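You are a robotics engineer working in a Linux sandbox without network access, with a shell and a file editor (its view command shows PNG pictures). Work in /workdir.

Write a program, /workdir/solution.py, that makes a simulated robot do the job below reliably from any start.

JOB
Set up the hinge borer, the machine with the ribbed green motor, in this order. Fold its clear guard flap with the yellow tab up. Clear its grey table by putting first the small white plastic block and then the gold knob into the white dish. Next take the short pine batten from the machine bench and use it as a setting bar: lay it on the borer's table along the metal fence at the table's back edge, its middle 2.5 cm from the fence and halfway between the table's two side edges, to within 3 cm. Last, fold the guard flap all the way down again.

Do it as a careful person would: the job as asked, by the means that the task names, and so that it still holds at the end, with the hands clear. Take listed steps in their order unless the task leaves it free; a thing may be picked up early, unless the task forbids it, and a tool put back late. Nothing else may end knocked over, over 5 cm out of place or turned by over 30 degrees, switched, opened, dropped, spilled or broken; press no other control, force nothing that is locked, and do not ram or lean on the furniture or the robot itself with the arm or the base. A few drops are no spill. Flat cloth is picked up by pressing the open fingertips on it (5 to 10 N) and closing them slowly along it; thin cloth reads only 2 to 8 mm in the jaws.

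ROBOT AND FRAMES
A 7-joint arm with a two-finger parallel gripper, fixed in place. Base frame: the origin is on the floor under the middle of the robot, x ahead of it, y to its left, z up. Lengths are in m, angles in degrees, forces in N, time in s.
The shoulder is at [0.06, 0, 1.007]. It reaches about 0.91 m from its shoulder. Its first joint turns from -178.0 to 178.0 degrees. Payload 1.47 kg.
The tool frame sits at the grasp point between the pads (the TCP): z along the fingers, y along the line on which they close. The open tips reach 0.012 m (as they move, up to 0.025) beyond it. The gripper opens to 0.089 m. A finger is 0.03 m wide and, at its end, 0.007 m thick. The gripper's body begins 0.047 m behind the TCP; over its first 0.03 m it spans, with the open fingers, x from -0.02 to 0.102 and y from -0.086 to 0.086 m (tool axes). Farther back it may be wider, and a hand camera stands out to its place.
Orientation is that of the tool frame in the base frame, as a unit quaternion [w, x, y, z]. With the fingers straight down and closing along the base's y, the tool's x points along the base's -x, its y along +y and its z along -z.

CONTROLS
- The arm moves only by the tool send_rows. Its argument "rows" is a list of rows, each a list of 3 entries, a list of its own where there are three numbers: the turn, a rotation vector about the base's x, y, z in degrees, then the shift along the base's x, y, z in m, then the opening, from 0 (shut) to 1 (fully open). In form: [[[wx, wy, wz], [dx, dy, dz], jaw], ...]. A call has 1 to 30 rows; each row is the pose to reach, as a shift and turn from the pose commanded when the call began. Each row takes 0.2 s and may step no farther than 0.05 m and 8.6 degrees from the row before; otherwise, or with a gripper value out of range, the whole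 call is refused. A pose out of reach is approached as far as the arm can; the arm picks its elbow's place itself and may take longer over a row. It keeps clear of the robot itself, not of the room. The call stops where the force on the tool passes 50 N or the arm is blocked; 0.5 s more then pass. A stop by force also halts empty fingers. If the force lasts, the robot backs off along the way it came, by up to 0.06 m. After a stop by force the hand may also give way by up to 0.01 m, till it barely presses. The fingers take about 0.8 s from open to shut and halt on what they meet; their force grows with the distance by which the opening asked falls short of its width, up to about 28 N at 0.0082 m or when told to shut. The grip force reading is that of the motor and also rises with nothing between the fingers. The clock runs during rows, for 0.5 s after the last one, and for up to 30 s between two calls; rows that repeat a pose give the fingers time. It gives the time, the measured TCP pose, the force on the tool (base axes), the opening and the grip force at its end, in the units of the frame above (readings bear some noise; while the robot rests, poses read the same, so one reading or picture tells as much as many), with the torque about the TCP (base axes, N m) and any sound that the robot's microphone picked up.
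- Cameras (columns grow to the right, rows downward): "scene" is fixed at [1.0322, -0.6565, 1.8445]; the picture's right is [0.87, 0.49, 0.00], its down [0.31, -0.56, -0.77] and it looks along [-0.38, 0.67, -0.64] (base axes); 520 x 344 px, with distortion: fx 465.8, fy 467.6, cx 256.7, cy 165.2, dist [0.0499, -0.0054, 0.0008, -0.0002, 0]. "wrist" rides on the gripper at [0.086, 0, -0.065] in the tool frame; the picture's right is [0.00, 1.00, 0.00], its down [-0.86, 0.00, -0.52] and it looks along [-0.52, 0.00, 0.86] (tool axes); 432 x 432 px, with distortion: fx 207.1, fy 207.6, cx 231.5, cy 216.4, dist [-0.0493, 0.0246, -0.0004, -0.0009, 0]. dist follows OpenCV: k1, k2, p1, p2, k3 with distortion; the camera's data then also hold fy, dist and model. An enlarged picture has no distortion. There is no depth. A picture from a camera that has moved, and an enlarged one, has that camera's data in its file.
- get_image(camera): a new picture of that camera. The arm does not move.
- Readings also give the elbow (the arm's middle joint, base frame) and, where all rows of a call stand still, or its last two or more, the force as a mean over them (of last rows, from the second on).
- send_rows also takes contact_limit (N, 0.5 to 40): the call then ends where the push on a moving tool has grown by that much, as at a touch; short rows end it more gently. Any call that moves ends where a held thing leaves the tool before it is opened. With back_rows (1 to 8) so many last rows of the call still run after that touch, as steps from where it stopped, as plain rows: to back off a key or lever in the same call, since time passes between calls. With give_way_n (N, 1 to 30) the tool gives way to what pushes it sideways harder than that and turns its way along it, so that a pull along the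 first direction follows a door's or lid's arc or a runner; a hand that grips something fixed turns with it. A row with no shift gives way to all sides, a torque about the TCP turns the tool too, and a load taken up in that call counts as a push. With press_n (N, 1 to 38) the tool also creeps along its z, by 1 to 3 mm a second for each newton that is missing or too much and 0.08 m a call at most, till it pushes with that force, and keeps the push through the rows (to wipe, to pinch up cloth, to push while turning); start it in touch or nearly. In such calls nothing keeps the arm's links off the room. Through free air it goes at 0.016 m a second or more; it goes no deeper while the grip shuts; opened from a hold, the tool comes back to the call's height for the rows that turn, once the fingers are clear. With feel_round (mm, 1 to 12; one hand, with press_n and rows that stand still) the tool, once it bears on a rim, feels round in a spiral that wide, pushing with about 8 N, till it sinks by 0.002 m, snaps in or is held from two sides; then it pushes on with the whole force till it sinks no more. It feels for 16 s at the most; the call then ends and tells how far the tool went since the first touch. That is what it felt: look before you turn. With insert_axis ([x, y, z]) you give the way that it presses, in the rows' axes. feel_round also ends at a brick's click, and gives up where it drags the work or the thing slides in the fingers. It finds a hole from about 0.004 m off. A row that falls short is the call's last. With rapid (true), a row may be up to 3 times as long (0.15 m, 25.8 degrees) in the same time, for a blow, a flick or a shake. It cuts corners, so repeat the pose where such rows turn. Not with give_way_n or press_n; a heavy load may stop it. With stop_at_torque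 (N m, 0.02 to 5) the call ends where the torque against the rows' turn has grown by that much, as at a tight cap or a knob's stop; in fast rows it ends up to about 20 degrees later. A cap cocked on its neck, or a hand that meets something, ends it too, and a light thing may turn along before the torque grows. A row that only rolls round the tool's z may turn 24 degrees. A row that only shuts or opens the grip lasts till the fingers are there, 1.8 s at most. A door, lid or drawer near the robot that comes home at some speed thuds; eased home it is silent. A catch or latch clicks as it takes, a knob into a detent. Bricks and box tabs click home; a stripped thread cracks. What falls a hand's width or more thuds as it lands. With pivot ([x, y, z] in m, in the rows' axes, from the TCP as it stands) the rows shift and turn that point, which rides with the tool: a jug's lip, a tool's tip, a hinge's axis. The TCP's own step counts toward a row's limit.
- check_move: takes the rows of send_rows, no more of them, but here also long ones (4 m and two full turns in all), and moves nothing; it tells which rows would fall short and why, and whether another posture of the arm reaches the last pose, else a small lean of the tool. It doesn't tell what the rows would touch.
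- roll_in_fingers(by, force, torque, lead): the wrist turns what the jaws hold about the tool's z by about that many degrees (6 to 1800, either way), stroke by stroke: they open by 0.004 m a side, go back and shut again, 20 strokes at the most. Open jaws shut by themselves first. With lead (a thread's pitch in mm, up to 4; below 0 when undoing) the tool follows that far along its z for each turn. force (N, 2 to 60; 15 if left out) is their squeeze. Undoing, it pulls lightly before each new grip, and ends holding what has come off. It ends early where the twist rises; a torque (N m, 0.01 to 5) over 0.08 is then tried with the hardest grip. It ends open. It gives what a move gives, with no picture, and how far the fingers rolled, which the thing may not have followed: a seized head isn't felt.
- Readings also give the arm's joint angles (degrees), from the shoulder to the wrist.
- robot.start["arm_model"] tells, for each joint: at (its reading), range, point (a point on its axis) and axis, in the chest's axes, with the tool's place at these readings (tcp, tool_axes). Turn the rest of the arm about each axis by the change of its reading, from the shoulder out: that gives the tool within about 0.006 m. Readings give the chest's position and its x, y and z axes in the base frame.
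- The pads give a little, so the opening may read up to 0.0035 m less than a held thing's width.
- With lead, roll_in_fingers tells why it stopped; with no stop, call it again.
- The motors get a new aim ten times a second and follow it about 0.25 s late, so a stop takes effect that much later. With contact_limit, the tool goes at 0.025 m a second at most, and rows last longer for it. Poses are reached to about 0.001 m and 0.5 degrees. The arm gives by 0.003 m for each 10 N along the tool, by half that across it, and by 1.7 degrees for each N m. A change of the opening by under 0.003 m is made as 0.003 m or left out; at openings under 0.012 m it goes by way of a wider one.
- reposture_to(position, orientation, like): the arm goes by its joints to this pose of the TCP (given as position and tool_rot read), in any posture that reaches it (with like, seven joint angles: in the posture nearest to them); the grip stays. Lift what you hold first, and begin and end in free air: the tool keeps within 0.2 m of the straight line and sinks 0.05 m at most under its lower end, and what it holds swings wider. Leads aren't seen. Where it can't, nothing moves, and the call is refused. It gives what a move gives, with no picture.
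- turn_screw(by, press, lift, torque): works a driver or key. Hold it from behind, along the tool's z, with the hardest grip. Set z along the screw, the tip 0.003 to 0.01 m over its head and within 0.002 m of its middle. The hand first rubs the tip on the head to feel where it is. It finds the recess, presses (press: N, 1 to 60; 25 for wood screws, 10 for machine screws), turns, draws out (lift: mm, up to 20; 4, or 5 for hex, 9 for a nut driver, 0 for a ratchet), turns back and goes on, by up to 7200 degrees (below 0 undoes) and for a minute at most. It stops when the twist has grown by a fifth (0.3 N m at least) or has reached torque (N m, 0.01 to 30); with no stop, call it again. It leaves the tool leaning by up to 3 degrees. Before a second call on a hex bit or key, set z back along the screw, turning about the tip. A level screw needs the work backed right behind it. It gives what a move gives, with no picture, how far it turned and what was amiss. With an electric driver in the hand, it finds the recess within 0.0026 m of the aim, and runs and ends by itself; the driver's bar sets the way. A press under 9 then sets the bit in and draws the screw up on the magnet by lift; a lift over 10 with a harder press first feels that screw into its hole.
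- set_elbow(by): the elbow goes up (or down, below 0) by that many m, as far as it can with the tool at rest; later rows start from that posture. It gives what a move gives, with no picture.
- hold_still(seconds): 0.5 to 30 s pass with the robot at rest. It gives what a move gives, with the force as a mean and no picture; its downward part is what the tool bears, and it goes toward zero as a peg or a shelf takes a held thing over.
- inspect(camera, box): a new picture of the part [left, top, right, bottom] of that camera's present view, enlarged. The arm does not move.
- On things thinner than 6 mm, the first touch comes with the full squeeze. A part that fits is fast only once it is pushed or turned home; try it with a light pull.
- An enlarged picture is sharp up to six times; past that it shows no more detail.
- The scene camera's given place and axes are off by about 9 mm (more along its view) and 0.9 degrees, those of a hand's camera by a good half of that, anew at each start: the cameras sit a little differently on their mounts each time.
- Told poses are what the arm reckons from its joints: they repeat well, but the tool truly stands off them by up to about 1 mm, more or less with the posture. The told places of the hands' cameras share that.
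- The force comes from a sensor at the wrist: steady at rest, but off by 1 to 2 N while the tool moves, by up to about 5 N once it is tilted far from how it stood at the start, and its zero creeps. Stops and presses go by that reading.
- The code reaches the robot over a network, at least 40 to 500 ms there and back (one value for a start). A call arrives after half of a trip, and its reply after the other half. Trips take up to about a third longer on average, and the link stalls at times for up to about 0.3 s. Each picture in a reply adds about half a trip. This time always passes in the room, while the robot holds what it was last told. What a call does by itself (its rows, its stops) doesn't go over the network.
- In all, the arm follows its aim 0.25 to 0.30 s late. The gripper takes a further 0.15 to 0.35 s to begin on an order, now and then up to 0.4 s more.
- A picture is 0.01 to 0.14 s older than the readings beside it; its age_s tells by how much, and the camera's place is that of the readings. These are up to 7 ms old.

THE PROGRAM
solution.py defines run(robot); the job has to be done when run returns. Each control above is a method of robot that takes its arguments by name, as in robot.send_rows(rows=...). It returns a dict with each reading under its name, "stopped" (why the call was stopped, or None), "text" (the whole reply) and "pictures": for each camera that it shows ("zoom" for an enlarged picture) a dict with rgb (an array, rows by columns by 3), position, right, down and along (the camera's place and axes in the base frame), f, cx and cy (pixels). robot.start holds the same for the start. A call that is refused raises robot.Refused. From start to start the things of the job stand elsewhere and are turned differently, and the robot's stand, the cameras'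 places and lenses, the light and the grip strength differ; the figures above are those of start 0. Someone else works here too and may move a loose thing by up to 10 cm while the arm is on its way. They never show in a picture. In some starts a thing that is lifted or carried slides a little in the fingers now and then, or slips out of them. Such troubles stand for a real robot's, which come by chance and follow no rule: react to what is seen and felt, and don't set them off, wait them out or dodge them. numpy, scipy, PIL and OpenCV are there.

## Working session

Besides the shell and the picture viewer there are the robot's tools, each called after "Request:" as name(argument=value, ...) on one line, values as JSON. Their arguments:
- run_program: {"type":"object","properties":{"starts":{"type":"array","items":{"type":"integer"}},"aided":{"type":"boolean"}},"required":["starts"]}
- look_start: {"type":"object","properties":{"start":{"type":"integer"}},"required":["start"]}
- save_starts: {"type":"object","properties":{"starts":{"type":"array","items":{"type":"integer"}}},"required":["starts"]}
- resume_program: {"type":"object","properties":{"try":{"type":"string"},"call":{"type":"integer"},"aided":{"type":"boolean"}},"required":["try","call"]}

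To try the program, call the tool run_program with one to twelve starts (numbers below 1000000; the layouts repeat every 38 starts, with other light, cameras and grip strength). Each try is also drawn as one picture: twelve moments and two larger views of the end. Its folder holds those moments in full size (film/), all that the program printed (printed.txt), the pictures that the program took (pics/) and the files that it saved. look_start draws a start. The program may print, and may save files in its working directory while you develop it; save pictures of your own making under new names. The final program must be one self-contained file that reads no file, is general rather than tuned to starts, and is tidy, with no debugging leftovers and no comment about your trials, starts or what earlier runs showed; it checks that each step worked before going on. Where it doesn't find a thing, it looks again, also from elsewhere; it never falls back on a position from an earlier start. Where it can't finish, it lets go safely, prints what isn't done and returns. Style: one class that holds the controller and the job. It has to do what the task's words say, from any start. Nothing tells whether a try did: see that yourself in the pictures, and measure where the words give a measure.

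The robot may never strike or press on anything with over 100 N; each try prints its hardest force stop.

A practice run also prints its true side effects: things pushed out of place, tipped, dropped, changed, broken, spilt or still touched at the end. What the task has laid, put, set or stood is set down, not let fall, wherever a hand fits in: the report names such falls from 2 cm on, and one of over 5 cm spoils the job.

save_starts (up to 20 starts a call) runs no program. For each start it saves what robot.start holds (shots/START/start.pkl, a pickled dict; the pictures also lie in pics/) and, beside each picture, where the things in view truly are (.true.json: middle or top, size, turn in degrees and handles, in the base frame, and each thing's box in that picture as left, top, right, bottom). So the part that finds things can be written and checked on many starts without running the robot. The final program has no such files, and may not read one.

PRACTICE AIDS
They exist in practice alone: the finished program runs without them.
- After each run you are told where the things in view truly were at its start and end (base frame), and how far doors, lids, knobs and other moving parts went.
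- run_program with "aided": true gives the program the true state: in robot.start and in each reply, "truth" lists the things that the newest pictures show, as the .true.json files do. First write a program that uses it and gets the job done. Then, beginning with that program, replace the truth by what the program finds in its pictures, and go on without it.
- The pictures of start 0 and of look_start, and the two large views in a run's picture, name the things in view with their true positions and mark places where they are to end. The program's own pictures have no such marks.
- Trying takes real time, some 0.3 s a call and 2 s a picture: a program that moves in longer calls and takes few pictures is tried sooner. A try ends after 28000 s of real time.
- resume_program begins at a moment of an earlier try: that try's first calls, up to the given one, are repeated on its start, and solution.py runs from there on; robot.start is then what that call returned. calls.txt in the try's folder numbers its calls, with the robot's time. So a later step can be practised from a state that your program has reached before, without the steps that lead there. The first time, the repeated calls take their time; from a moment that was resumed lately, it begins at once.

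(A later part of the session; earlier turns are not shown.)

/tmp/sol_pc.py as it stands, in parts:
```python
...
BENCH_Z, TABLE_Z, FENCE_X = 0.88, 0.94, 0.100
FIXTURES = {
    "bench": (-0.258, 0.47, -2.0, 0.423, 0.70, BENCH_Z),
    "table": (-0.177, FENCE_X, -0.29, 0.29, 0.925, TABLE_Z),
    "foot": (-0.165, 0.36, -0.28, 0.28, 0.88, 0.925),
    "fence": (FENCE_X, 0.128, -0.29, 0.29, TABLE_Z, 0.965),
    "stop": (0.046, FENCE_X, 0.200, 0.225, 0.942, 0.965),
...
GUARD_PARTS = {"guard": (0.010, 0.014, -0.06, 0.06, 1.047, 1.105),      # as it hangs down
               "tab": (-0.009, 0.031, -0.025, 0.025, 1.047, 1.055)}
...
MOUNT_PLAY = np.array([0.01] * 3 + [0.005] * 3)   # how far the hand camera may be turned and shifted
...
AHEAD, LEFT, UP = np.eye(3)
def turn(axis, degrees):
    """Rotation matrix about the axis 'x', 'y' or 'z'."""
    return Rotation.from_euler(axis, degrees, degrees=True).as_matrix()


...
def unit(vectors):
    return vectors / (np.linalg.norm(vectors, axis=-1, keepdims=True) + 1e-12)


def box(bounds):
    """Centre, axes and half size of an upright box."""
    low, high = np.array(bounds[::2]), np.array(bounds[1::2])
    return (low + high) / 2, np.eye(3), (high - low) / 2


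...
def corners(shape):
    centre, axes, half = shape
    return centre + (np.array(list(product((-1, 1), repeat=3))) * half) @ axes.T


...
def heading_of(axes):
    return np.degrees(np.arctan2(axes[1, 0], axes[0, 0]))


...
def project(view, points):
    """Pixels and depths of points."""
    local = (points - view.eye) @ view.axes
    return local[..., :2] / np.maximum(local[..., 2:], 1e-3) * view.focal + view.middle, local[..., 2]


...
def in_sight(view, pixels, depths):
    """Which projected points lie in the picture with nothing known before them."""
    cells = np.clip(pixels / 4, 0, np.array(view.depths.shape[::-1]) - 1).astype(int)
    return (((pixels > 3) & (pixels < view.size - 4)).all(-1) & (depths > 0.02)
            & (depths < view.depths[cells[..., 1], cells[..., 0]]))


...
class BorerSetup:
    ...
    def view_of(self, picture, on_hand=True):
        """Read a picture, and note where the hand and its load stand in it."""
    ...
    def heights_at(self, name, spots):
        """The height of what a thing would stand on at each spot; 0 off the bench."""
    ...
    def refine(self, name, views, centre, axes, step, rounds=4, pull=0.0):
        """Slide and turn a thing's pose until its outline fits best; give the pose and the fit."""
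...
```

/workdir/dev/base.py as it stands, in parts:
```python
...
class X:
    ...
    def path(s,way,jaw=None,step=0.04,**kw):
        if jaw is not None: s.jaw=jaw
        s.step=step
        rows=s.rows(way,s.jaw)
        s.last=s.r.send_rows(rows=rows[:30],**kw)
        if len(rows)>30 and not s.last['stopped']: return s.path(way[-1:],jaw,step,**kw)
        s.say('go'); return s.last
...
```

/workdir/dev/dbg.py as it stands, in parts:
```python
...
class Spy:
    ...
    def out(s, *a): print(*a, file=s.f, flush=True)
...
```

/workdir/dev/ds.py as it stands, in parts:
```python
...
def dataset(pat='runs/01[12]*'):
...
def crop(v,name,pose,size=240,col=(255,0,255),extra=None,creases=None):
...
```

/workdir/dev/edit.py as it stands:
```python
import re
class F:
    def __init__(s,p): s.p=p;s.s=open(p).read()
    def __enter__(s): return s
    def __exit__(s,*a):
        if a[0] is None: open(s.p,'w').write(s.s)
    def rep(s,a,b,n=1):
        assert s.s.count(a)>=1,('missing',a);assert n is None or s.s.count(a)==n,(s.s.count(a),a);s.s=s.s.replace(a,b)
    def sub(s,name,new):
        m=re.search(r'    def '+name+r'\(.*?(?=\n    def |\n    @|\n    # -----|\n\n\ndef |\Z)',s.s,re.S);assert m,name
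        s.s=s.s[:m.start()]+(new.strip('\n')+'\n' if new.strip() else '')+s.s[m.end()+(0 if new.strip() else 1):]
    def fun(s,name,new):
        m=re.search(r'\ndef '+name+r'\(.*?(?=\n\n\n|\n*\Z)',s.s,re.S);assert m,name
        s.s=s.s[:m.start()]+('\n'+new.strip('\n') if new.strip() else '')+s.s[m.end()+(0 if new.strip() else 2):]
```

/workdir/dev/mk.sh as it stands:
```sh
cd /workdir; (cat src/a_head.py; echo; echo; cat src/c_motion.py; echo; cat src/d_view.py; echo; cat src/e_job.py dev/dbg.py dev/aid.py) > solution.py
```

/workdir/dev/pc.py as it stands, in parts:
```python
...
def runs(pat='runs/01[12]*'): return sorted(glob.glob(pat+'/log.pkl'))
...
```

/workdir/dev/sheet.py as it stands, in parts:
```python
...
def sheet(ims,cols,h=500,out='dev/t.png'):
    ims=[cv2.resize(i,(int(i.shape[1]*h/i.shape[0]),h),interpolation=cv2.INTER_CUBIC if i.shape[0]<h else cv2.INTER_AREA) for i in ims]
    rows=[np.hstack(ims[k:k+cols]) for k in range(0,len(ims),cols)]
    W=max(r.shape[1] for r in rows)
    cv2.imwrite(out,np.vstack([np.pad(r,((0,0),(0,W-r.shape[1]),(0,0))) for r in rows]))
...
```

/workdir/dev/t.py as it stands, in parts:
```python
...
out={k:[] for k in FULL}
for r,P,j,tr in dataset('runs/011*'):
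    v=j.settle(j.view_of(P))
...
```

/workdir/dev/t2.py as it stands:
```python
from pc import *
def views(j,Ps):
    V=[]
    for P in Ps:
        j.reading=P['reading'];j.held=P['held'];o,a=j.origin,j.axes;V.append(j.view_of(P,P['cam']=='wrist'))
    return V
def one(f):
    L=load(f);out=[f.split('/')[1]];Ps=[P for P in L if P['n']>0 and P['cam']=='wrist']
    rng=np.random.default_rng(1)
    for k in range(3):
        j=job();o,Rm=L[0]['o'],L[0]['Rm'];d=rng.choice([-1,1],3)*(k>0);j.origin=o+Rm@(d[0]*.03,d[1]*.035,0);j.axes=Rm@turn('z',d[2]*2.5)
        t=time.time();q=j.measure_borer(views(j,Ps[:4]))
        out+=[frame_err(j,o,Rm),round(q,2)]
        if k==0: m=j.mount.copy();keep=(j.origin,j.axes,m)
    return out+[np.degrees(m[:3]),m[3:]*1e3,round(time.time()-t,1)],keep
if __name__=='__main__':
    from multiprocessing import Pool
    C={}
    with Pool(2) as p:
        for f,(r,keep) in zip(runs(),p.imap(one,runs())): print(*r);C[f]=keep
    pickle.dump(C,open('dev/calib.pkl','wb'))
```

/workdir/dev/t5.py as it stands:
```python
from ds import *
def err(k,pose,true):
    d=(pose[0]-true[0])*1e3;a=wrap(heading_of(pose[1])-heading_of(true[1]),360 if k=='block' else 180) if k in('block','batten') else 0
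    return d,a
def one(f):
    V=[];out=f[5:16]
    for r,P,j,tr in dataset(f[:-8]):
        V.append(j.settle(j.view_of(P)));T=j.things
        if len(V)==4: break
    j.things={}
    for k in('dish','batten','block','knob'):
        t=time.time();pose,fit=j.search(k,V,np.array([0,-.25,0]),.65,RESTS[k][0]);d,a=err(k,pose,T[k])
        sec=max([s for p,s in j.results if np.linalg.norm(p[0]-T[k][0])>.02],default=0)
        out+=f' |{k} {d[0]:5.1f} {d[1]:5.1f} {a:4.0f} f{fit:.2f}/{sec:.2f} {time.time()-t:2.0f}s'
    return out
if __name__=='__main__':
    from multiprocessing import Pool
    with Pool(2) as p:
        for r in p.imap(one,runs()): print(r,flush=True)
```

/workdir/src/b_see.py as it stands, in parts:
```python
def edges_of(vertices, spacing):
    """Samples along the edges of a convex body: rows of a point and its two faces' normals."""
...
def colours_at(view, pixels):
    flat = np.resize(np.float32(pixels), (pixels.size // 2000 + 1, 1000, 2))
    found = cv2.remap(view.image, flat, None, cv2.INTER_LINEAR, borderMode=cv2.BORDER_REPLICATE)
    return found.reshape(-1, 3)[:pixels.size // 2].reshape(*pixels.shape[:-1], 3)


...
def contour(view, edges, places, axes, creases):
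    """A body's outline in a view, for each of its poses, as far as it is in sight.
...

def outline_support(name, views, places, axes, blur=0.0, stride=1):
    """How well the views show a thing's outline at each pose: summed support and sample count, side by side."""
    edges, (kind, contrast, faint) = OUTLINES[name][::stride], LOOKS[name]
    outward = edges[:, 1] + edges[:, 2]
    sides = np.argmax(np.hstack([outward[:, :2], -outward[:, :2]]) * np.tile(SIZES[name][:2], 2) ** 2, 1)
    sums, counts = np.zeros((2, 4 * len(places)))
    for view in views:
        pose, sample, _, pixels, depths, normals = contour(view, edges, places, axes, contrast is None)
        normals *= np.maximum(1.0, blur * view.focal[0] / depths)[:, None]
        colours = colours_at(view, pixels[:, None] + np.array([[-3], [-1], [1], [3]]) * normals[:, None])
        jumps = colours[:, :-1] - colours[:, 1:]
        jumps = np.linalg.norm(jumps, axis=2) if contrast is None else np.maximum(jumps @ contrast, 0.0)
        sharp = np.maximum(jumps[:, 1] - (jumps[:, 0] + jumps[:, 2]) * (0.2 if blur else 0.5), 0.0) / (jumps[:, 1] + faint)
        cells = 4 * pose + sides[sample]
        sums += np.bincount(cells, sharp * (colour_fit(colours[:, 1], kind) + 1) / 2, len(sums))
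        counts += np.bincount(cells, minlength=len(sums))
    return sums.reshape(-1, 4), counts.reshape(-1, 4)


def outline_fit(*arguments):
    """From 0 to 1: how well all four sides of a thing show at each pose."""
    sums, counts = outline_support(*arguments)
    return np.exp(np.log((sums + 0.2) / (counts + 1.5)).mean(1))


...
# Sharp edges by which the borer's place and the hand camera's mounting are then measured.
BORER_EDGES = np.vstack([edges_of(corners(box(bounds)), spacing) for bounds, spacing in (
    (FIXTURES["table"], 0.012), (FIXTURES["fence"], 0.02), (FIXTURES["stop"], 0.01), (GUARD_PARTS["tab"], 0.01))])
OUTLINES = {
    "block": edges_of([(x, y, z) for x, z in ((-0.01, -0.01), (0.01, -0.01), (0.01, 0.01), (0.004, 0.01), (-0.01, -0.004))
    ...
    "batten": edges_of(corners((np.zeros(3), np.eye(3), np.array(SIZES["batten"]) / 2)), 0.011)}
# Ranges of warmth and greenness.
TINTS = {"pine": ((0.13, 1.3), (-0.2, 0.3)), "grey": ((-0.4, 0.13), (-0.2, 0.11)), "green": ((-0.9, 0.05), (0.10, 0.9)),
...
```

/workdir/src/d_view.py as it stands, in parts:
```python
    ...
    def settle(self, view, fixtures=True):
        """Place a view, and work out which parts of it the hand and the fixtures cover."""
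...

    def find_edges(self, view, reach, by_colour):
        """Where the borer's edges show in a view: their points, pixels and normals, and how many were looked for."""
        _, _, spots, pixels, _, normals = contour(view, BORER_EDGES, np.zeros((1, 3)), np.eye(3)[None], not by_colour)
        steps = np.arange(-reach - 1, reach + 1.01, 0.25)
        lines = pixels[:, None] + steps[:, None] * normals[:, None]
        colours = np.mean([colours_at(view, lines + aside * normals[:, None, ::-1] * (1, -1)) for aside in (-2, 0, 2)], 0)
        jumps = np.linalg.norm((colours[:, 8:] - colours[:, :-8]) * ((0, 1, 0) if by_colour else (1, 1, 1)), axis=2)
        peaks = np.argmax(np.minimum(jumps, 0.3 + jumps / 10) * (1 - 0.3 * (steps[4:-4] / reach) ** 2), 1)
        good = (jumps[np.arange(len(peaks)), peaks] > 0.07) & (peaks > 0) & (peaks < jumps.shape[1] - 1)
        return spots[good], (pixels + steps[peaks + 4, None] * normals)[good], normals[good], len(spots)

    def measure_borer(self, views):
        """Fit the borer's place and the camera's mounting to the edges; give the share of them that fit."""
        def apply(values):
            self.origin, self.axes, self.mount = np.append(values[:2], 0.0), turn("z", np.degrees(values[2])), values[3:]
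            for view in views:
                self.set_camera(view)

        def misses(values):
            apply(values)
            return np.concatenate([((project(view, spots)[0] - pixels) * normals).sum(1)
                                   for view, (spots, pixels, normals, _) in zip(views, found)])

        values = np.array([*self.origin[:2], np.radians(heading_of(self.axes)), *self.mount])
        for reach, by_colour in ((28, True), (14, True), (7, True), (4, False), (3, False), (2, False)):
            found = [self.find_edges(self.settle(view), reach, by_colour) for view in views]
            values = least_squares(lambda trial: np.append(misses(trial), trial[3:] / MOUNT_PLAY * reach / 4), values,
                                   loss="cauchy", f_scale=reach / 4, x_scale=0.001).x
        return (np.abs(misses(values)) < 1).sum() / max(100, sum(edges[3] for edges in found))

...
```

View /workdir/dev/t.png

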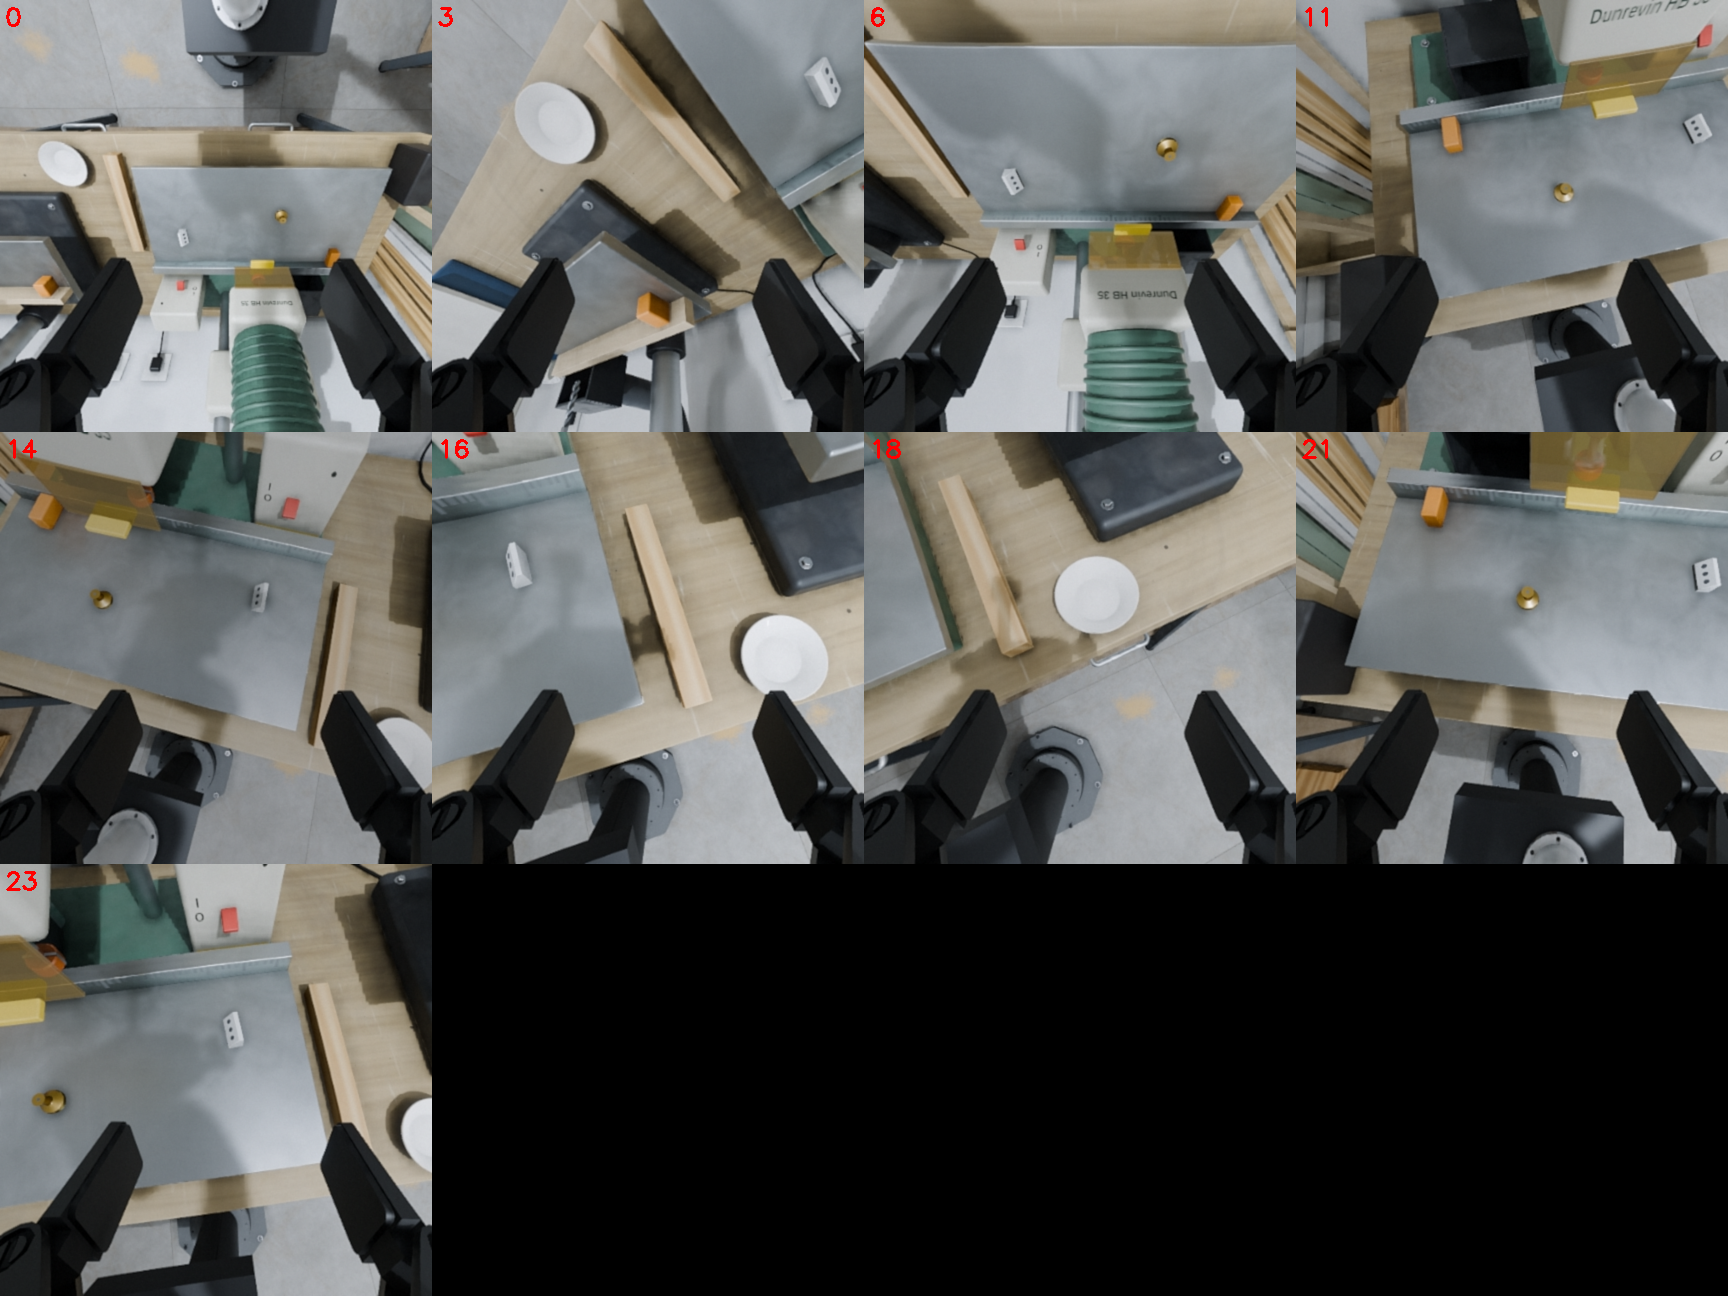

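```bash
cd /workdir && export OMP_NUM_THREADS=1 OPENBLAS_NUM_THREADS=1 && cat > /tmp/e.py <<'EOF'
import sys;sys.path.insert(0,'dev')
from edit import F
with F('src/d_view.py') as f:
    f.sub('find_edges','''
    def find_edges(self, view, reach, by_colour):
        """Where the borer's edges show in a view: their points, pixels and normals, and how many were looked for.

        By colour, only the step from the grey table to the pine bench is looked for.
        """
        _, _, spots, pixels, _, normals = contour(view, TABLE_EDGES if by_colour else BORER_EDGES,
                                                  np.zeros((1, 3)), np.eye(3)[None], not by_colour)
        steps = np.arange(-reach - 1, reach + 1.01, 0.25)
        lines = pixels[:, None] + steps[:, None] * normals[:, None]
        colours = np.mean([colours_at(view, lines + aside * normals[:, None, ::-1] * (1, -1)) for aside in (-2, 0, 2)], 0)
        jumps = colours[:, 8:] - colours[:, :-8]
        jumps = jumps[..., 1] * (colours[:, :-8, 1] < 0.25) if by_colour else np.linalg.norm(jumps, axis=2)
        peaks = np.argmax(np.minimum(jumps, 0.3 + jumps / 10) * (1 - 0.3 * (steps[4:-4] / reach) ** 2), 1)
        good = (jumps[np.arange(len(peaks)), peaks] > 0.07) & (peaks > 0) & (peaks < jumps.shape[1] - 1)
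        return spots[good], (pixels + steps[peaks + 4, None] * normals)[good], normals[good], len(spots)
''')
    f.rep('''        values = np.array([*self.origin[:2], np.radians(heading_of(self.axes)), *self.mount])
        for reach, by_colour in ((28, True), (14, True), (7, True), (4, False), (3, False), (2, False)):
            found = [self.find_edges(self.settle(view), reach, by_colour) for view in views]
            values = least_squares(lambda trial: np.append(misses(trial), trial[3:] / MOUNT_PLAY * reach / 4), values,
                                   loss="cauchy", f_scale=reach / 4, x_scale=0.001).x
''','''        def costs(values, scale):
            miss = misses(values)
            return np.append(np.sign(miss) * np.sqrt(np.log1p((miss / scale) ** 2)), values[3:] / MOUNT_PLAY * max(1, scale))

        values = np.array([*self.origin[:2], np.radians(heading_of(self.axes)), *self.mount])
        for reach, by_colour in ((36, True), (22, True), (12, True), (7, True), (4, False), (3, False), (2, False)):
            found = [self.find_edges(self.settle(view), reach, by_colour) for view in views]
            values = least_squares(costs, values, x_scale=0.001, args=(reach / 4,)).x
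''')
with F('src/b_see.py') as f:
    f.rep('''BORER_EDGES = np.vstack([edges_of(corners(box(bounds)), spacing) for bounds, spacing in (
    (FIXTURES["table"], 0.012), (FIXTURES["fence"], 0.02), (FIXTURES["stop"], 0.01), (GUARD_PARTS["tab"], 0.01))])''',
'''BORER_EDGES = np.vstack([edges_of(corners(box(bounds)), spacing) for bounds, spacing in (
    (FIXTURES["table"], 0.012), (FIXTURES["fence"], 0.02), (FIXTURES["stop"], 0.01), (GUARD_PARTS["tab"], 0.01))])
TABLE_EDGES = np.array([edge for edge in edges_of(corners(box(FIXTURES["table"])), 0.012) if edge[0, 0] < FENCE_X - 0.001])''')
EOF
python3 /tmp/e.py && sed -i 's/for k in range(3):/for k in range(5):/' dev/t2.py && sed -i 's/out+=\[frame_err(j,o,Rm),round(q,2)\]/out+=[frame_err(j,o,Rm).round(1) if k==0 else round(float(np.linalg.norm(frame_err(j,o,Rm))),1),round(q,2)]/' dev/t2.py && time python3 dev/t2.py
```

```text
011_start10 [-0.8 -0.7 -0.2] 0.87 1.1 0.87 1.1 0.87 1.1 0.87 1.1 0.87 [ 0.31 -0.52  0.17] [  2.57   2.38 -10.66] 0.3
011_start13 [-1.6 -0.4 -0.1] 0.84 1.7 0.84 1.7 0.84 1.7 0.84 1.7 0.84 [ 0.09 -0.23 -0.43] [-2.15  5.12 -3.84] 0.4
011_start22 [ 0.4  0.7 -0. ] 0.79 0.8 0.78 0.8 0.79 0.8 0.79 0.8 0.79 [ 0.28  0.21 -0.48] [-2.16 -1.67 -0.61] 0.4
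011_start29 [-2.6  0.9 -0.1] 0.89 2.7 0.88 2.7 0.89 2.7 0.89 2.7 0.89 [ 0.63 -0.68  0.26] [ 4.42 10.58 -8.75] 0.3
011_start4 [-2.2  0.4  0.1] 0.85 2.3 0.85 2.3 0.85 2.3 0.85 2.3 0.85 [-0.05 -0.21 -0.21] [-0.01 -3.49 -1.02] 0.3
011_start5 [-0.2  1.3 -0.2] 0.77 1.3 0.77 1.3 0.77 1.3 0.77 1.3 0.77 [-0.58  0.19  0.24] [-3.13 -5.81  2.7 ] 0.4
011_start8 [-0.8 -0.3 -0.2] 0.85 0.8 0.85 0.4 0.81 0.8 0.85 0.8 0.85 [-0.06 -0.28  0.27] [-2.65 -0.69 -5.19] 0.4
011_start9 [-0.5  1.   0. ] 0.87 1.1 0.87 1.1 0.87 1.1 0.87 1.1 0.87 [-0.38  0.65 -0.17] [ 6.45  7.   -5.24] 0.4
012_start38 [-0.6 -0.1 -0.1] 0.88 0.6 0.88 0.6 0.88 0.6 0.88 0.6 0.88 [ 0.35 -0.19 -0.35] [ 1.9   1.51 -1.62] 0.3
012_start39 [-0.4  0.7 -0.1] 0.82 0.8 0.82 0.8 0.82 0.8 0.82 0.8 0.82 [ 0.31 -0.26 -0.25] [-1.17  1.05  5.21] 0.3
012_start40 [-0.2  0.  -0.1] 0.83 0.2 0.83 0.2 0.83 0.2 0.83 0.2 0.83 [-0.66 -0.32 -0.12] [ 0.98  3.74 12.38] 0.3
012_start41 [-0.3  0.5 -0.1] 0.85 0.6 0.86 0.6 0.86 0.6 0.85 0.6 0.85 [-0.01  0.07 -0.3 ] [2.47 3.75 3.95] 0.3
012_start44 [-0.8  0.6 -0.4] 0.81 1.1 0.81 1.1 0.81 1.1 0.82 1.1 0.82 [-0.86  0.55  0.4 ] [ 0.79  1.44 -1.15] 0.3
012_start45 [ 1.1  0.3 -0.2] 0.79 1.2 0.79 1.2 0.8 1.2 0.8 1.2 0.8 [-0.37  0.42  0.51] [ 2.72 -3.33  6.25] 0.4
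012_start49 [-1.9 -0.5 -0.2] 0.86 2.0 0.86 2.0 0.86 2.0 0.86 2.0 0.86 [ 0.54  0.23 -0.59] [-3.27  3.5  -9.5 ] 0.4
012_start50 [-1.2  0.4 -0.1] 0.84 1.3 0.84 1.2 0.84 1.2 0.84 1.2 0.84 [-0.32 -0.22  0.03] [0.44 4.55 3.82] 0.3
012_start53 [-0.9  0.8 -0. ] 0.87 1.2 0.86 1.2 0.86 1.2 0.86 1.2 0.86 [ 0.14 -0.35 -0.17] [-4.67  0.02 -7.07] 0.3
012_start54 [-1.3  0.3  0. ] 0.85 1.4 0.85 1.4 0.85 1.4 0.85 1.4 0.85 [-0.3   0.41  0.2 ] [-1.28  4.23 -7.51] 0.3
012_start55 [-0.3  0.4 -0.2] 0.9 0.6 0.9 0.6 0.89 0.5 0.89 0.5 0.89 [-0.34 -0.48  0.25] [-2.8   1.56  3.53] 0.4
012_start56 [-0.9  0.3 -0. ] 0.85 0.9 0.86 0.9 0.85 0.9 0.86 0.9 0.86 [ 0.16 -0.05 -0.23] [-3.81 -0.15 -1.67] 0.3
real	0m17.968s
user	0m34.253s
sys	0m0.404s
```

```bash
cd /workdir && export OMP_NUM_THREADS=1 OPENBLAS_NUM_THREADS=1 && time python3 dev/t5.py
```

```text
011_start10 |dish  -1.5  -2.0    0 f0.53/0.16  0s |batten  -0.9  -0.0    0 f0.41/0.22  9s |block  -1.2  -0.4   -1 f0.49/0.34  7s |knob -13.6 380.3    0 f0.15/0.15  0s
011_start13 |dish  -0.6  -0.4    0 f0.53/0.16  0s |batten  -1.9  -1.6   -0 f0.26/0.19  8s |block  -0.5  -0.6    0 f0.50/0.31  7s |knob  -1.4   0.3    0 f0.46/0.17  0s
011_start22 |dish  -0.7   0.3    0 f0.41/0.17  0s |batten   1.4   0.1   -0 f0.32/0.24  9s |block   0.7  -0.1   -2 f0.31/0.24  7s |knob  -2.1   0.2    0 f0.27/0.11  0s
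011_start29 |dish  -1.5  -1.3    0 f0.46/0.15  0s |batten  -1.3   0.3   -0 f0.45/0.24  8s |block 283.7 -423.9  -41 f0.37/0.37  6s |knob  -1.3   1.3    0 f0.39/0.13  0s
011_start4/ |dish  -0.7  -1.2    0 f0.48/0.14  0s |batten  -0.5   0.8    0 f0.36/0.28  7s |block  -2.1   1.4    2 f0.43/0.27  6s |knob  -1.2  -0.3    0 f0.32/0.16  0s
011_start5/ |dish  -0.9   0.1    0 f0.42/0.12  0s |batten  -0.2  -0.2   -0 f0.40/0.25  9s |block   0.8  -0.3   -0 f0.36/0.19  7s |knob   1.6   2.5    0 f0.25/0.11  0s
011_start8/ |dish  -0.7  -2.0    0 f0.54/0.14  0s |batten  -1.1  -1.0   -0 f0.42/0.33  9s |block   0.1  -0.8   -1 f0.50/0.25  7s |knob   0.9  -0.8    0 f0.43/0.17  0s
011_start9/ |dish   0.5  -1.6    0 f0.56/0.17  0s |batten   0.2   0.8    0 f0.33/0.23  8s |block   0.8   0.8    1 f0.50/0.34  6s |knob  -0.4   1.7    0 f0.29/0.17  0s
012_start38 |dish   0.2  -1.3    0 f0.49/0.19  0s |batten   0.3  -0.8   -0 f0.43/0.29  9s |block   1.1  -0.3    1 f0.47/0.35  6s |knob   0.3   0.2    0 f0.38/0.12  0s
012_start39 |dish   1.3  -0.1    0 f0.37/0.17  0s |batten   0.6   0.8   -0 f0.33/0.25  8s |block 451.3 -895.1 -159 f0.28/0.28  6s |knob  -0.8   0.6    0 f0.28/0.12  0s
012_start40 |dish  -0.0  -1.0    0 f0.40/0.12  0s |batten  -0.1   0.1   -0 f0.40/0.22  7s |block   0.1  -0.0    2 f0.42/0.27  7s |knob  -0.1   0.6    0 f0.35/0.12  0s
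012_start41 |dish   0.8  -0.4    0 f0.49/0.12  0s |batten  -0.1   0.7    0 f0.48/0.26  7s |block  -0.5   0.2   -2 f0.42/0.34  6s |knob  -0.4   0.3    0 f0.36/0.12  0s
012_start44 |dish  -3.6  -0.1    0 f0.47/0.15  0s |batten  -4.4  -0.6   -0 f0.37/0.24  8s |block  -2.5  -1.6   -0 f0.37/0.22  6s |knob   0.4  -0.1    0 f0.32/0.13  0s
012_start45 |dish  -1.2  -0.0    0 f0.47/0.14  0s |batten  -0.6  -0.0   -0 f0.36/0.24  9s |block  -1.5   0.1   -1 f0.40/0.24  6s |knob   1.3  -0.2    0 f0.36/0.15  0s
012_start49 |dish  -1.6  -1.2    0 f0.56/0.17  0s |batten  -2.2  -0.6    0 f0.43/0.29  8s |block  -1.2  -0.3    2 f0.48/0.32  7s |knob  -0.7   1.0    0 f0.40/0.15  0s
012_start50 |dish   0.7  -0.2    0 f0.38/0.13  0s |batten  -0.6   0.5   -0 f0.36/0.24  7s |block -250.1 356.3 -171 f0.34/0.34  6s |knob  -0.1  -0.0    0 f0.34/0.14  0s
012_start53 |dish   0.5  -1.1    0 f0.49/0.16  0s |batten   0.4  -0.5   -0 f0.53/0.27  8s |block   0.7   0.3    2 f0.56/0.38  6s |knob  -0.1   0.8    0 f0.45/0.15  0s
012_start54 |dish   1.3  -1.7    0 f0.39/0.11  0s |batten   0.0   0.5   -0 f0.31/0.24  8s |block   0.5   0.2   -0 f0.40/0.31  6s |knob  -0.4   0.8    0 f0.34/0.15  0s
012_start55 |dish   0.4   0.1    0 f0.37/0.15  0s |batten  -0.5  -0.6   -0 f0.55/0.31  8s |block  -0.7  -0.0   -1 f0.48/0.36  6s |knob  -0.6   0.8    0 f0.42/0.16  0s
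012_start56 |dish   1.9  -1.3    0 f0.52/0.14  0s |batten   0.8   0.6    0 f0.33/0.25  9s |block   0.6   0.4    1 f0.46/0.39  7s |knob   0.2   0.5    0 f0.32/0.13  0s
real	2m34.352s
user	4m53.856s
sys	0m11.019s
```

```bash
cd /workdir && export OMP_NUM_THREADS=1 OPENBLAS_NUM_THREADS=1 && cat > dev/t6.py <<'EOF'
from ds import *
ims=[]
for r,P,j,tr in dataset():
    if 'block' not in tr: continue
    v=j.settle(j.view_of(P));px,d=project(v,tr['block'][0][None])
    if in_sight(v,px,d)[0] and d[0]<.25 and tr['block'][0][2]>.93 and j.guard<200:
        c=px[0];h=.036*207/d[0];size=200;sc=size/2/h
        M=np.array([[sc,0,-(c[0]-h)*sc],[0,sc,-(c[1]-h)*sc]]);im=cv2.warpAffine(rgb(v),M,(size,size),flags=cv2.INTER_CUBIC)
        cv2.putText(im,f"{r[5:]}/{P['n']} d{d[0]:.2f}",(2,12),0,.42,(0,0,255),1);ims.append(im)
print(len(ims));sheet(ims[:48],8,200)
EOF
python3 dev/t6.py
```

```text
25
```

View /workdir/dev/t.png

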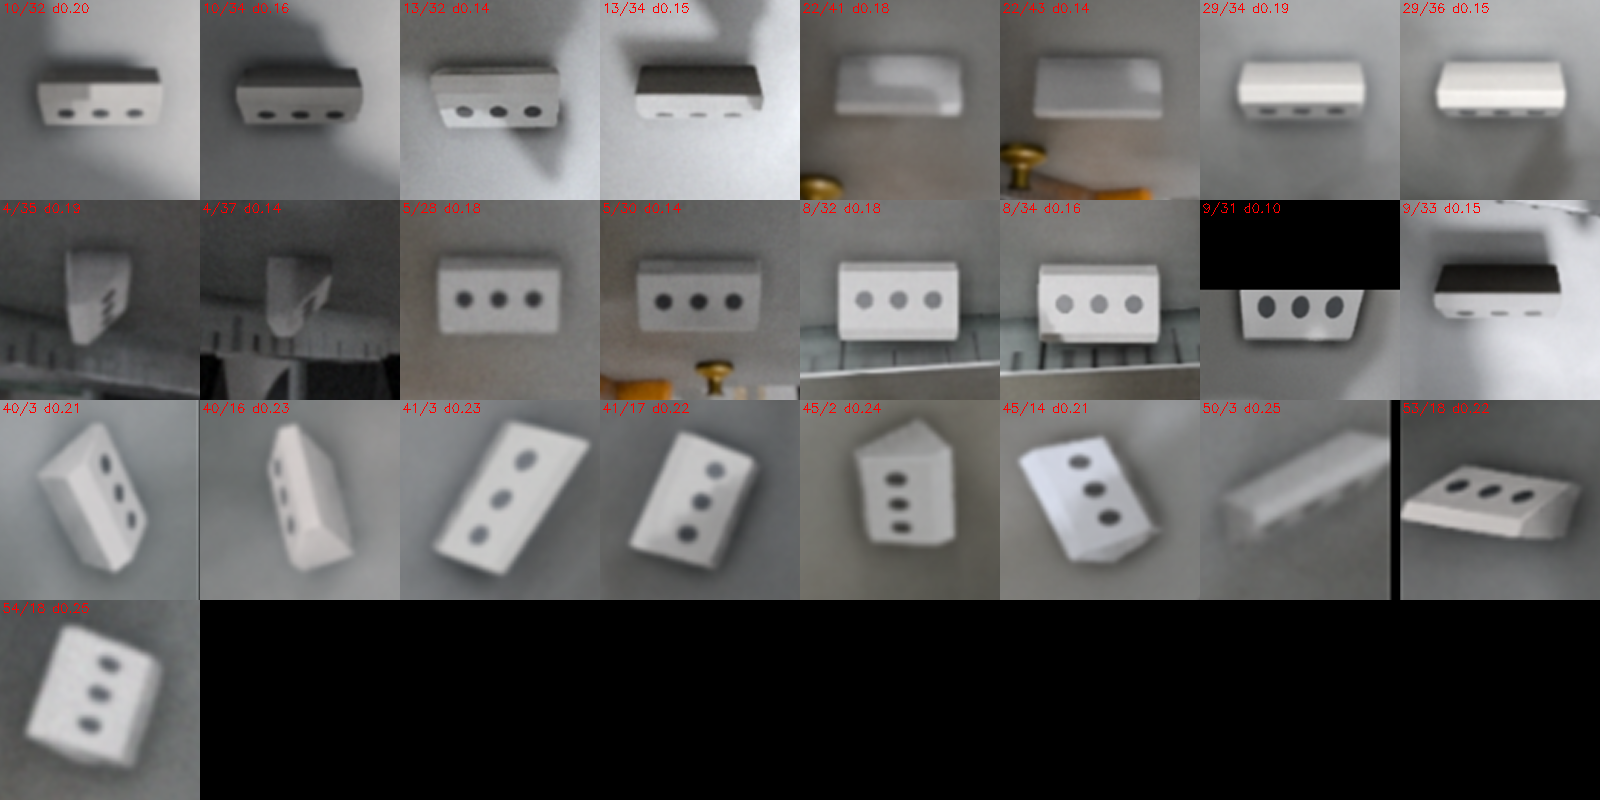

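```bash
cd /workdir && export OMP_NUM_THREADS=1 OPENBLAS_NUM_THREADS=1 && cat > dev/t6.py <<'EOF'
from ds import *
ims=[]
for r,P,j,tr in dataset('runs/011*'):
    if 'block' not in tr: continue
    v=j.settle(j.view_of(P));px,d=project(v,tr['block'][0][None])
    if in_sight(v,px,d)[0] and d[0]<.33 and tr['block'][0][2]<.93:
        c=px[0];h=.07*207/d[0];size=200;sc=size/2/h
        M=np.array([[sc,0,-(c[0]-h)*sc],[0,sc,-(c[1]-h)*sc]]);im=cv2.warpAffine(rgb(v),M,(size,size),flags=cv2.INTER_CUBIC)
        T={t['name']:t for t in P['truth']}
        cv2.putText(im,f"{r[5:]}/{P['n']} d{d[0]:.2f} t{T['corner block']['tilt']:.0f} z{tr['block'][0][2]:.3f}",(2,12),0,.42,(0,0,255),1);ims.append(im)
print(len(ims));sheet(ims[:48],8,200)
EOF
python3 dev/t6.py
```

```text
30
```

View /workdir/dev/t.png

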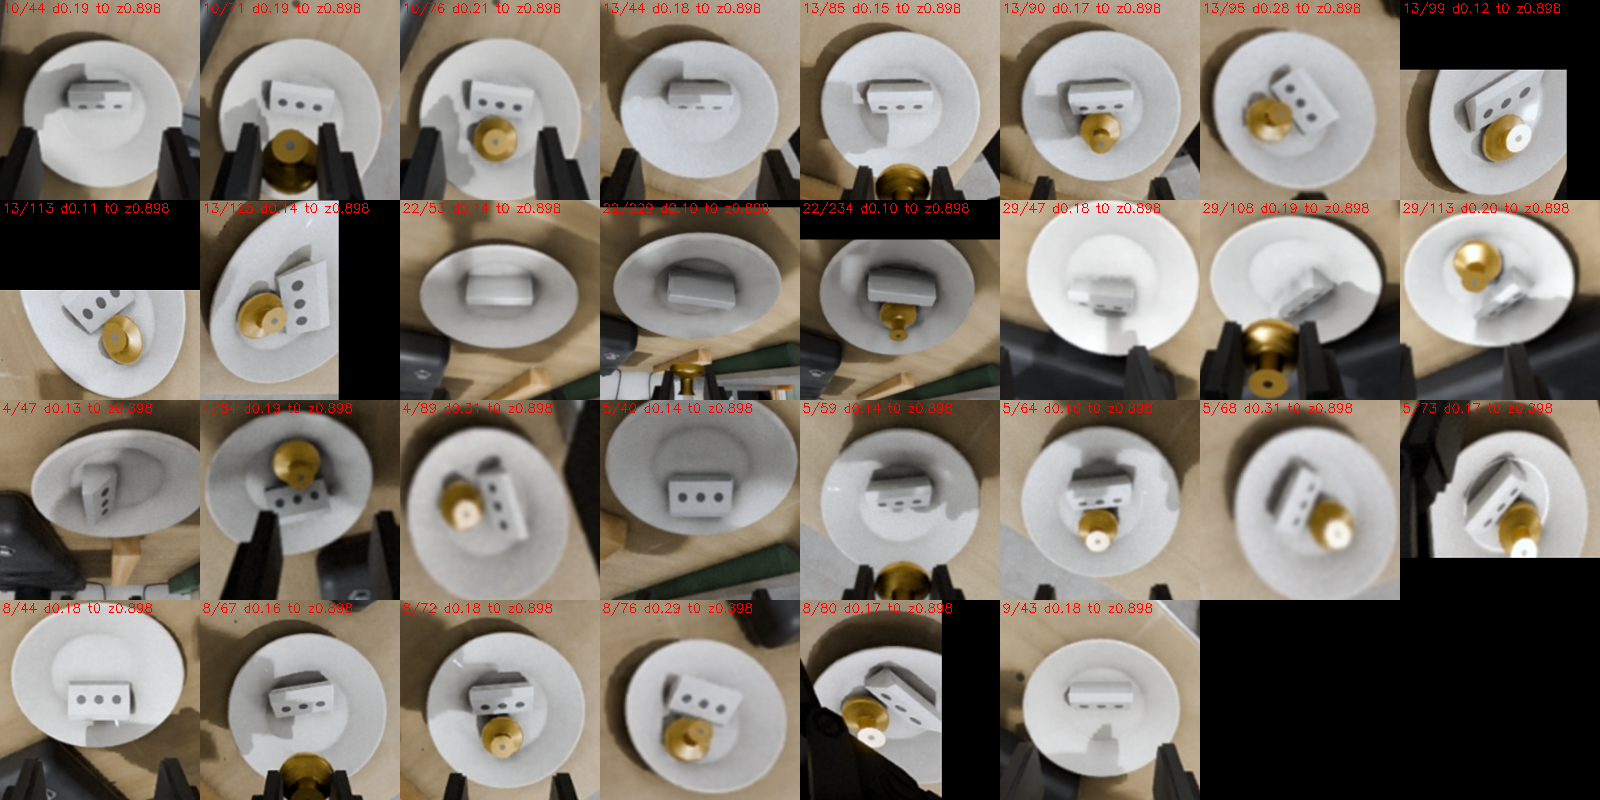

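```bash
cd /workdir && export OMP_NUM_THREADS=1 OPENBLAS_NUM_THREADS=1 && cat > /tmp/e.py <<'EOF'
import sys;sys.path.insert(0,'dev')
from edit import F
with F('src/b_see.py') as f:
    f.fun('outline_fit','''
def hole_support(views, places, axes, blur):
    """From 0 to 1: how well the views show the three dark screw holes in the block's slanted face."""
    sums, counts = np.zeros((2, len(places)))
    ring = 0.006 * np.array([(0, 0, 0), LEFT, -LEFT, np.cross(SLANT, LEFT), np.cross(LEFT, SLANT)])
    points = places[:, None, None] + np.einsum("nij,hkj->nhki", axes, HOLES[:, None] + ring)
    for view in views:
        pixels, depths = project(view, points)
        seen = in_sight(view, pixels, depths).all(2) & ((unit(view.eye - places) * (axes @ SLANT)).sum(1) > 0.3)[:, None]
        lightness = colours_at(view, pixels)[..., 0]
        darker = np.maximum(np.sort(lightness[..., 1:], axis=2)[..., 1 if blur else 0] - lightness[..., 0], 0.0)
        sums += (seen * darker / (darker + 0.1)).sum(1)
        counts += seen.sum(1)
    return sums / (counts + 1)


def outline_fit(name, views, places, axes, blur=0.0, stride=1):
    """From 0 up: how well all four sides of a thing, and the block's holes, show at each pose."""
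    sums, counts = outline_support(name, views, places, axes, blur, stride)
    fit = np.exp(np.log((sums + 0.2) / (counts + 1.5)).mean(1))
    return fit * (1 + 1.5 * hole_support(views, places, axes, blur)) if name == "block" else fit
''')
    f.rep('''# Ranges of warmth''','''HOLES = np.array([(-0.003, y, 0.003) for y in (-0.012, 0.0, 0.012)])
SLANT = unit(UP - AHEAD)
# Ranges of warmth''')
    f.rep('def outline_support(name, views, places, axes, blur=0.0, stride=1):','def outline_support(name, views, places, axes, blur, stride):')
EOF
python3 /tmp/e.py; cat > dev/t7.py <<'EOF'
"""single-view local refinement: present vs absent"""
from ds import *
from t5 import err
def one(f):
    rng=np.random.default_rng(0);out=[]
    for r,P,j,tr in dataset(f[:-8]):
        v=j.settle(j.view_of(P));T={t['name']:t for t in P['truth']}
        for k,pose in tr.items():
            if abs(T[FULL[k]]['tilt'])>5: continue
            n=outline_support(k,[v],pose[0][None],pose[1][None],0,1)[1][0]
            keep=v.depths,v.size,v.middle;v.depths=v.depths*0+9;v.size=v.size+10000;v.middle=v.middle+5000
            nall=outline_support(k,[v],pose[0][None],pose[1][None],0,1)[1][0];v.depths,v.size,v.middle=keep
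            d=np.linalg.norm(pose[0]-v.eye)
            if n.sum()==0 or d>.42: continue
            p,fit=j.refine(k,[v],pose[0]+np.r_[rng.normal(0,.0015,2),0],pose[1],.002,pull=5);e,a=err(k,p,pose)
            fa=[]
            for t in range(30):
                sh=turn('z',rng.uniform(0,360))[:,0]*rng.uniform(.035,.1);c=pose[0]+sh
                h,al=j.heights_at(k,c[None,:2]);h0,_=j.heights_at(k,pose[0][None,:2])
                if not al[0] or abs(h[0]-h0[0])>.001: continue
                if outline_support(k,[v],c[None],pose[1][None],0,1)[1].sum()<.6*nall.sum(): continue
                fa.append(j.refine(k,[v],c,pose[1],.002,pull=5)[1])
                if len(fa)==3: break
            out.append(dict(r=r,n=P['n'],k=k,d=d,vis=n.sum()/max(1,nall.sum()),minside=(n/np.maximum(nall,1)).min(),fit=fit,e=e,a=a,fa=fa,z=pose[0][2],held=bool(j.held),guard=j.guard,w=j.width))
    return out
if __name__=='__main__':
    from multiprocessing import Pool
    with Pool(2) as p: R=sum(p.map(one,runs(sys.argv[1]) if sys.argv[1:] else runs()),[])
    pickle.dump(R,open('/tmp/t7.pkl','wb'))
    for k in FULL:
      for zname,zs in(('table',lambda z:z>.93),('bench',lambda z:z<.93)):
        for lo,hi in((0,.22),(.22,.42)):
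          for vn,vs in(('full',lambda x:x['vis']>.9),('part',lambda x:.5<x['vis']<=.9),('little',lambda x:x['vis']<=.5)):
            S=[x for x in R if x['k']==k and zs(x['z']) and lo<x['d']<=hi and vs(x)]
            if not S: continue
            fa=sum((x['fa'] for x in S),[]) or [0]
            print(k,zname,hi,vn,len(S),'fit',np.percentile([x['fit'] for x in S],[0,10,50]),'absent',np.percentile(fa,[50,90,100]),'err',np.percentile([np.hypot(*x['e'][:2]) for x in S],[50,90,100]).round(1),'ang',np.percentile([abs(x['a']) for x in S],[90,100]).round(1))
EOF
time python3 dev/t7.py
```

```text
block table 0.22 full 15 fit [0.26 0.39 0.68] absent [0.09 0.14 0.18] err [0.9 3.2 3.7] ang [1.8 4.1]
block table 0.22 part 1 fit [0.43 0.43 0.43] absent [0.07 0.09 0.1 ] err [0.7 0.7 0.7] ang [6.1 6.1]
block table 0.42 full 91 fit [0.3  0.46 0.88] absent [0.08 0.12 0.22] err [1.2 2.3 3.7] ang [2.  2.7]
block table 0.42 part 3 fit [0.3  0.36 0.59] absent [0.07 0.1  0.14] err [0.7 2.8 3.3] ang [1.2 1.4]
block table 0.42 little 9 fit [0.13 0.18 0.25] absent [0.08 0.12 0.18] err [2.  3.9 5.9] ang [13.2 14.3]
block bench 0.22 full 18 fit [0.21 0.24 0.67] absent [0.06 0.06 0.06] err [1.4 3.9 5.3] ang [1.4 1.4]
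block bench 0.22 part 6 fit [0.29 0.34 0.55] absent [0. 0. 0.] err [1.1 1.7 2. ] ang [1.  1.4]
block bench 0.22 little 3 fit [0.23 0.23 0.26] absent [0. 0. 0.] err [1.7 4.3 5. ] ang [1.2 1.4]
block bench 0.42 full 7 fit [0.37 0.45 0.61] absent [0. 0. 0.] err [2.2 2.4 2.5] ang [1.4 1.4]
block bench 0.42 part 1 fit [0.35 0.35 0.35] absent [0. 0. 0.] err [2. 2. 2.] ang [20.5 20.5]
knob table 0.22 full 41 fit [0.11 0.13 0.17] absent [0.02 0.03 0.1 ] err [1.6 2.7 3.5] ang [0. 0.]
knob table 0.22 part 2 fit [0.34 0.34 0.34] absent [0.02 0.03 0.03] err [0.6 0.9 0.9] ang [0. 0.]
knob table 0.22 little 1 fit [0.2 0.2 0.2] absent [0.02 0.02 0.02] err [3.1 3.1 3.1] ang [0. 0.]
knob table 0.42 full 76 fit [0.2  0.23 0.31] absent [0.02 0.02 0.14] err [1.3 2.5 5.9] ang [0. 0.]
knob table 0.42 part 7 fit [0.1  0.19 0.31] absent [0.02 0.08 0.12] err [2.5 4.2 4.3] ang [0. 0.]
knob table 0.42 little 4 fit [0.18 0.18 0.23] absent [0.02 0.02 0.03] err [1.6 1.9 2. ] ang [0. 0.]
knob bench 0.22 full 11 fit [0.07 0.09 0.13] absent [0.02 0.02 0.02] err [1.  2.6 5.3] ang [0. 0.]
knob bench 0.42 full 7 fit [0.07 0.08 0.29] absent [0.02 0.02 0.03] err [1.8 4.5 6.7] ang [0. 0.]
knob bench 0.42 part 1 fit [0.14 0.14 0.14] absent [0. 0. 0.] err [1. 1. 1.] ang [0. 0.]
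knob bench 0.42 little 1 fit [0.15 0.15 0.15] absent [0.03 0.03 0.03] err [1. 1. 1.] ang [0. 0.]
dish bench 0.22 full 9 fit [0.14 0.17 0.29] absent [0.04 0.07 0.07] err [2.3 4.2 5.1] ang [0. 0.]
dish bench 0.22 part 20 fit [0.2  0.33 0.42] absent [0.05 0.07 0.09] err [1.4 2.1 2.2] ang [0. 0.]
dish bench 0.22 little 6 fit [0.17 0.18 0.25] absent [0.04 0.06 0.06] err [2.2 3.5 4.2] ang [0. 0.]
dish bench 0.42 full 37 fit [0.36 0.4  0.49] absent [0.04 0.06 0.09] err [1.3 2.5 3.6] ang [0. 0.]
dish bench 0.42 part 10 fit [0.32 0.36 0.41] absent [0.04 0.06 0.07] err [1.5 2.6 3.4] ang [0. 0.]
dish bench 0.42 little 8 fit [0.13 0.14 0.2 ] absent [0.06 0.09 0.09] err [2.5 3.2 3.8] ang [0. 0.]
batten table 0.22 part 4 fit [0.21 0.21 0.22] absent [0.06 0.07 0.08] err [2.  2.3 2.3] ang [0.7 0.9]
batten table 0.22 little 2 fit [0.22 0.22 0.23] absent [0.04 0.05 0.05] err [2.1 2.6 2.7] ang [0.3 0.3]
batten table 0.42 full 6 fit [0.38 0.38 0.44] absent [0.03 0.06 0.11] err [1.  2.  2.2] ang [0.5 0.6]
batten table 0.42 part 2 fit [0.34 0.35 0.4 ] absent [0.06 0.11 0.14] err [0.8 1.  1. ] ang [0.4 0.4]
batten table 0.42 little 11 fit [0.24 0.26 0.38] absent [0.04 0.06 0.06] err [1.2 1.9 2.8] ang [0.5 0.8]
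batten bench 0.22 full 3 fit [0.35 0.35 0.37] absent [0.09 0.15 0.2 ] err [0.7 1.  1.1] ang [0.2 0.2]
batten bench 0.22 part 11 fit [0.2  0.21 0.29] absent [0.12 0.19 0.24] err [1.5 3.2 6.1] ang [0.3 0.4]
batten bench 0.22 little 1 fit [0.24 0.24 0.24] absent [0. 0. 0.] err [1.2 1.2 1.2] ang [0.2 0.2]
batten bench 0.42 full 38 fit [0.26 0.35 0.42] absent [0.1  0.19 0.29] err [1.  2.3 3.5] ang [0.4 0.5]
batten bench 0.42 part 18 fit [0.27 0.27 0.32] absent [0.1  0.14 0.22] err [1.1 3.2 4.8] ang [0.4 0.7]
batten bench 0.42 little 26 fit [0.08 0.11 0.21] absent [0.11 0.14 0.23] err [1.9 4.6 5.9] ang [2.3 2.6]
real	0m14.443s
user	0m26.166s
sys	0m0.323s
```

```bash
cd /workdir && export OMP_NUM_THREADS=1 OPENBLAS_NUM_THREADS=1 && cat > dev/t6.py <<'EOF'
from ds import *
ims=[]
for r,P,j,tr in dataset('runs/011*'):
    if 'knob' not in tr: continue
    v=j.settle(j.view_of(P));px,d=project(v,tr['knob'][0][None])
    if in_sight(v,px,d)[0] and d[0]<.2:
        p,fit=j.refine('knob',[v],*tr['knob'],.002,pull=5)
        ims.append(crop(v,'knob',p,240,extra=f"{r[5:]}/{P['n']} d{d[0]:.2f} f{fit:.2f} e{np.linalg.norm(p[0]-tr['knob'][0])*1e3:.1f}"))
print(len(ims));sheet(ims[::2][:24],6,240)
EOF
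python3 dev/t6.py
```

```text
53
```

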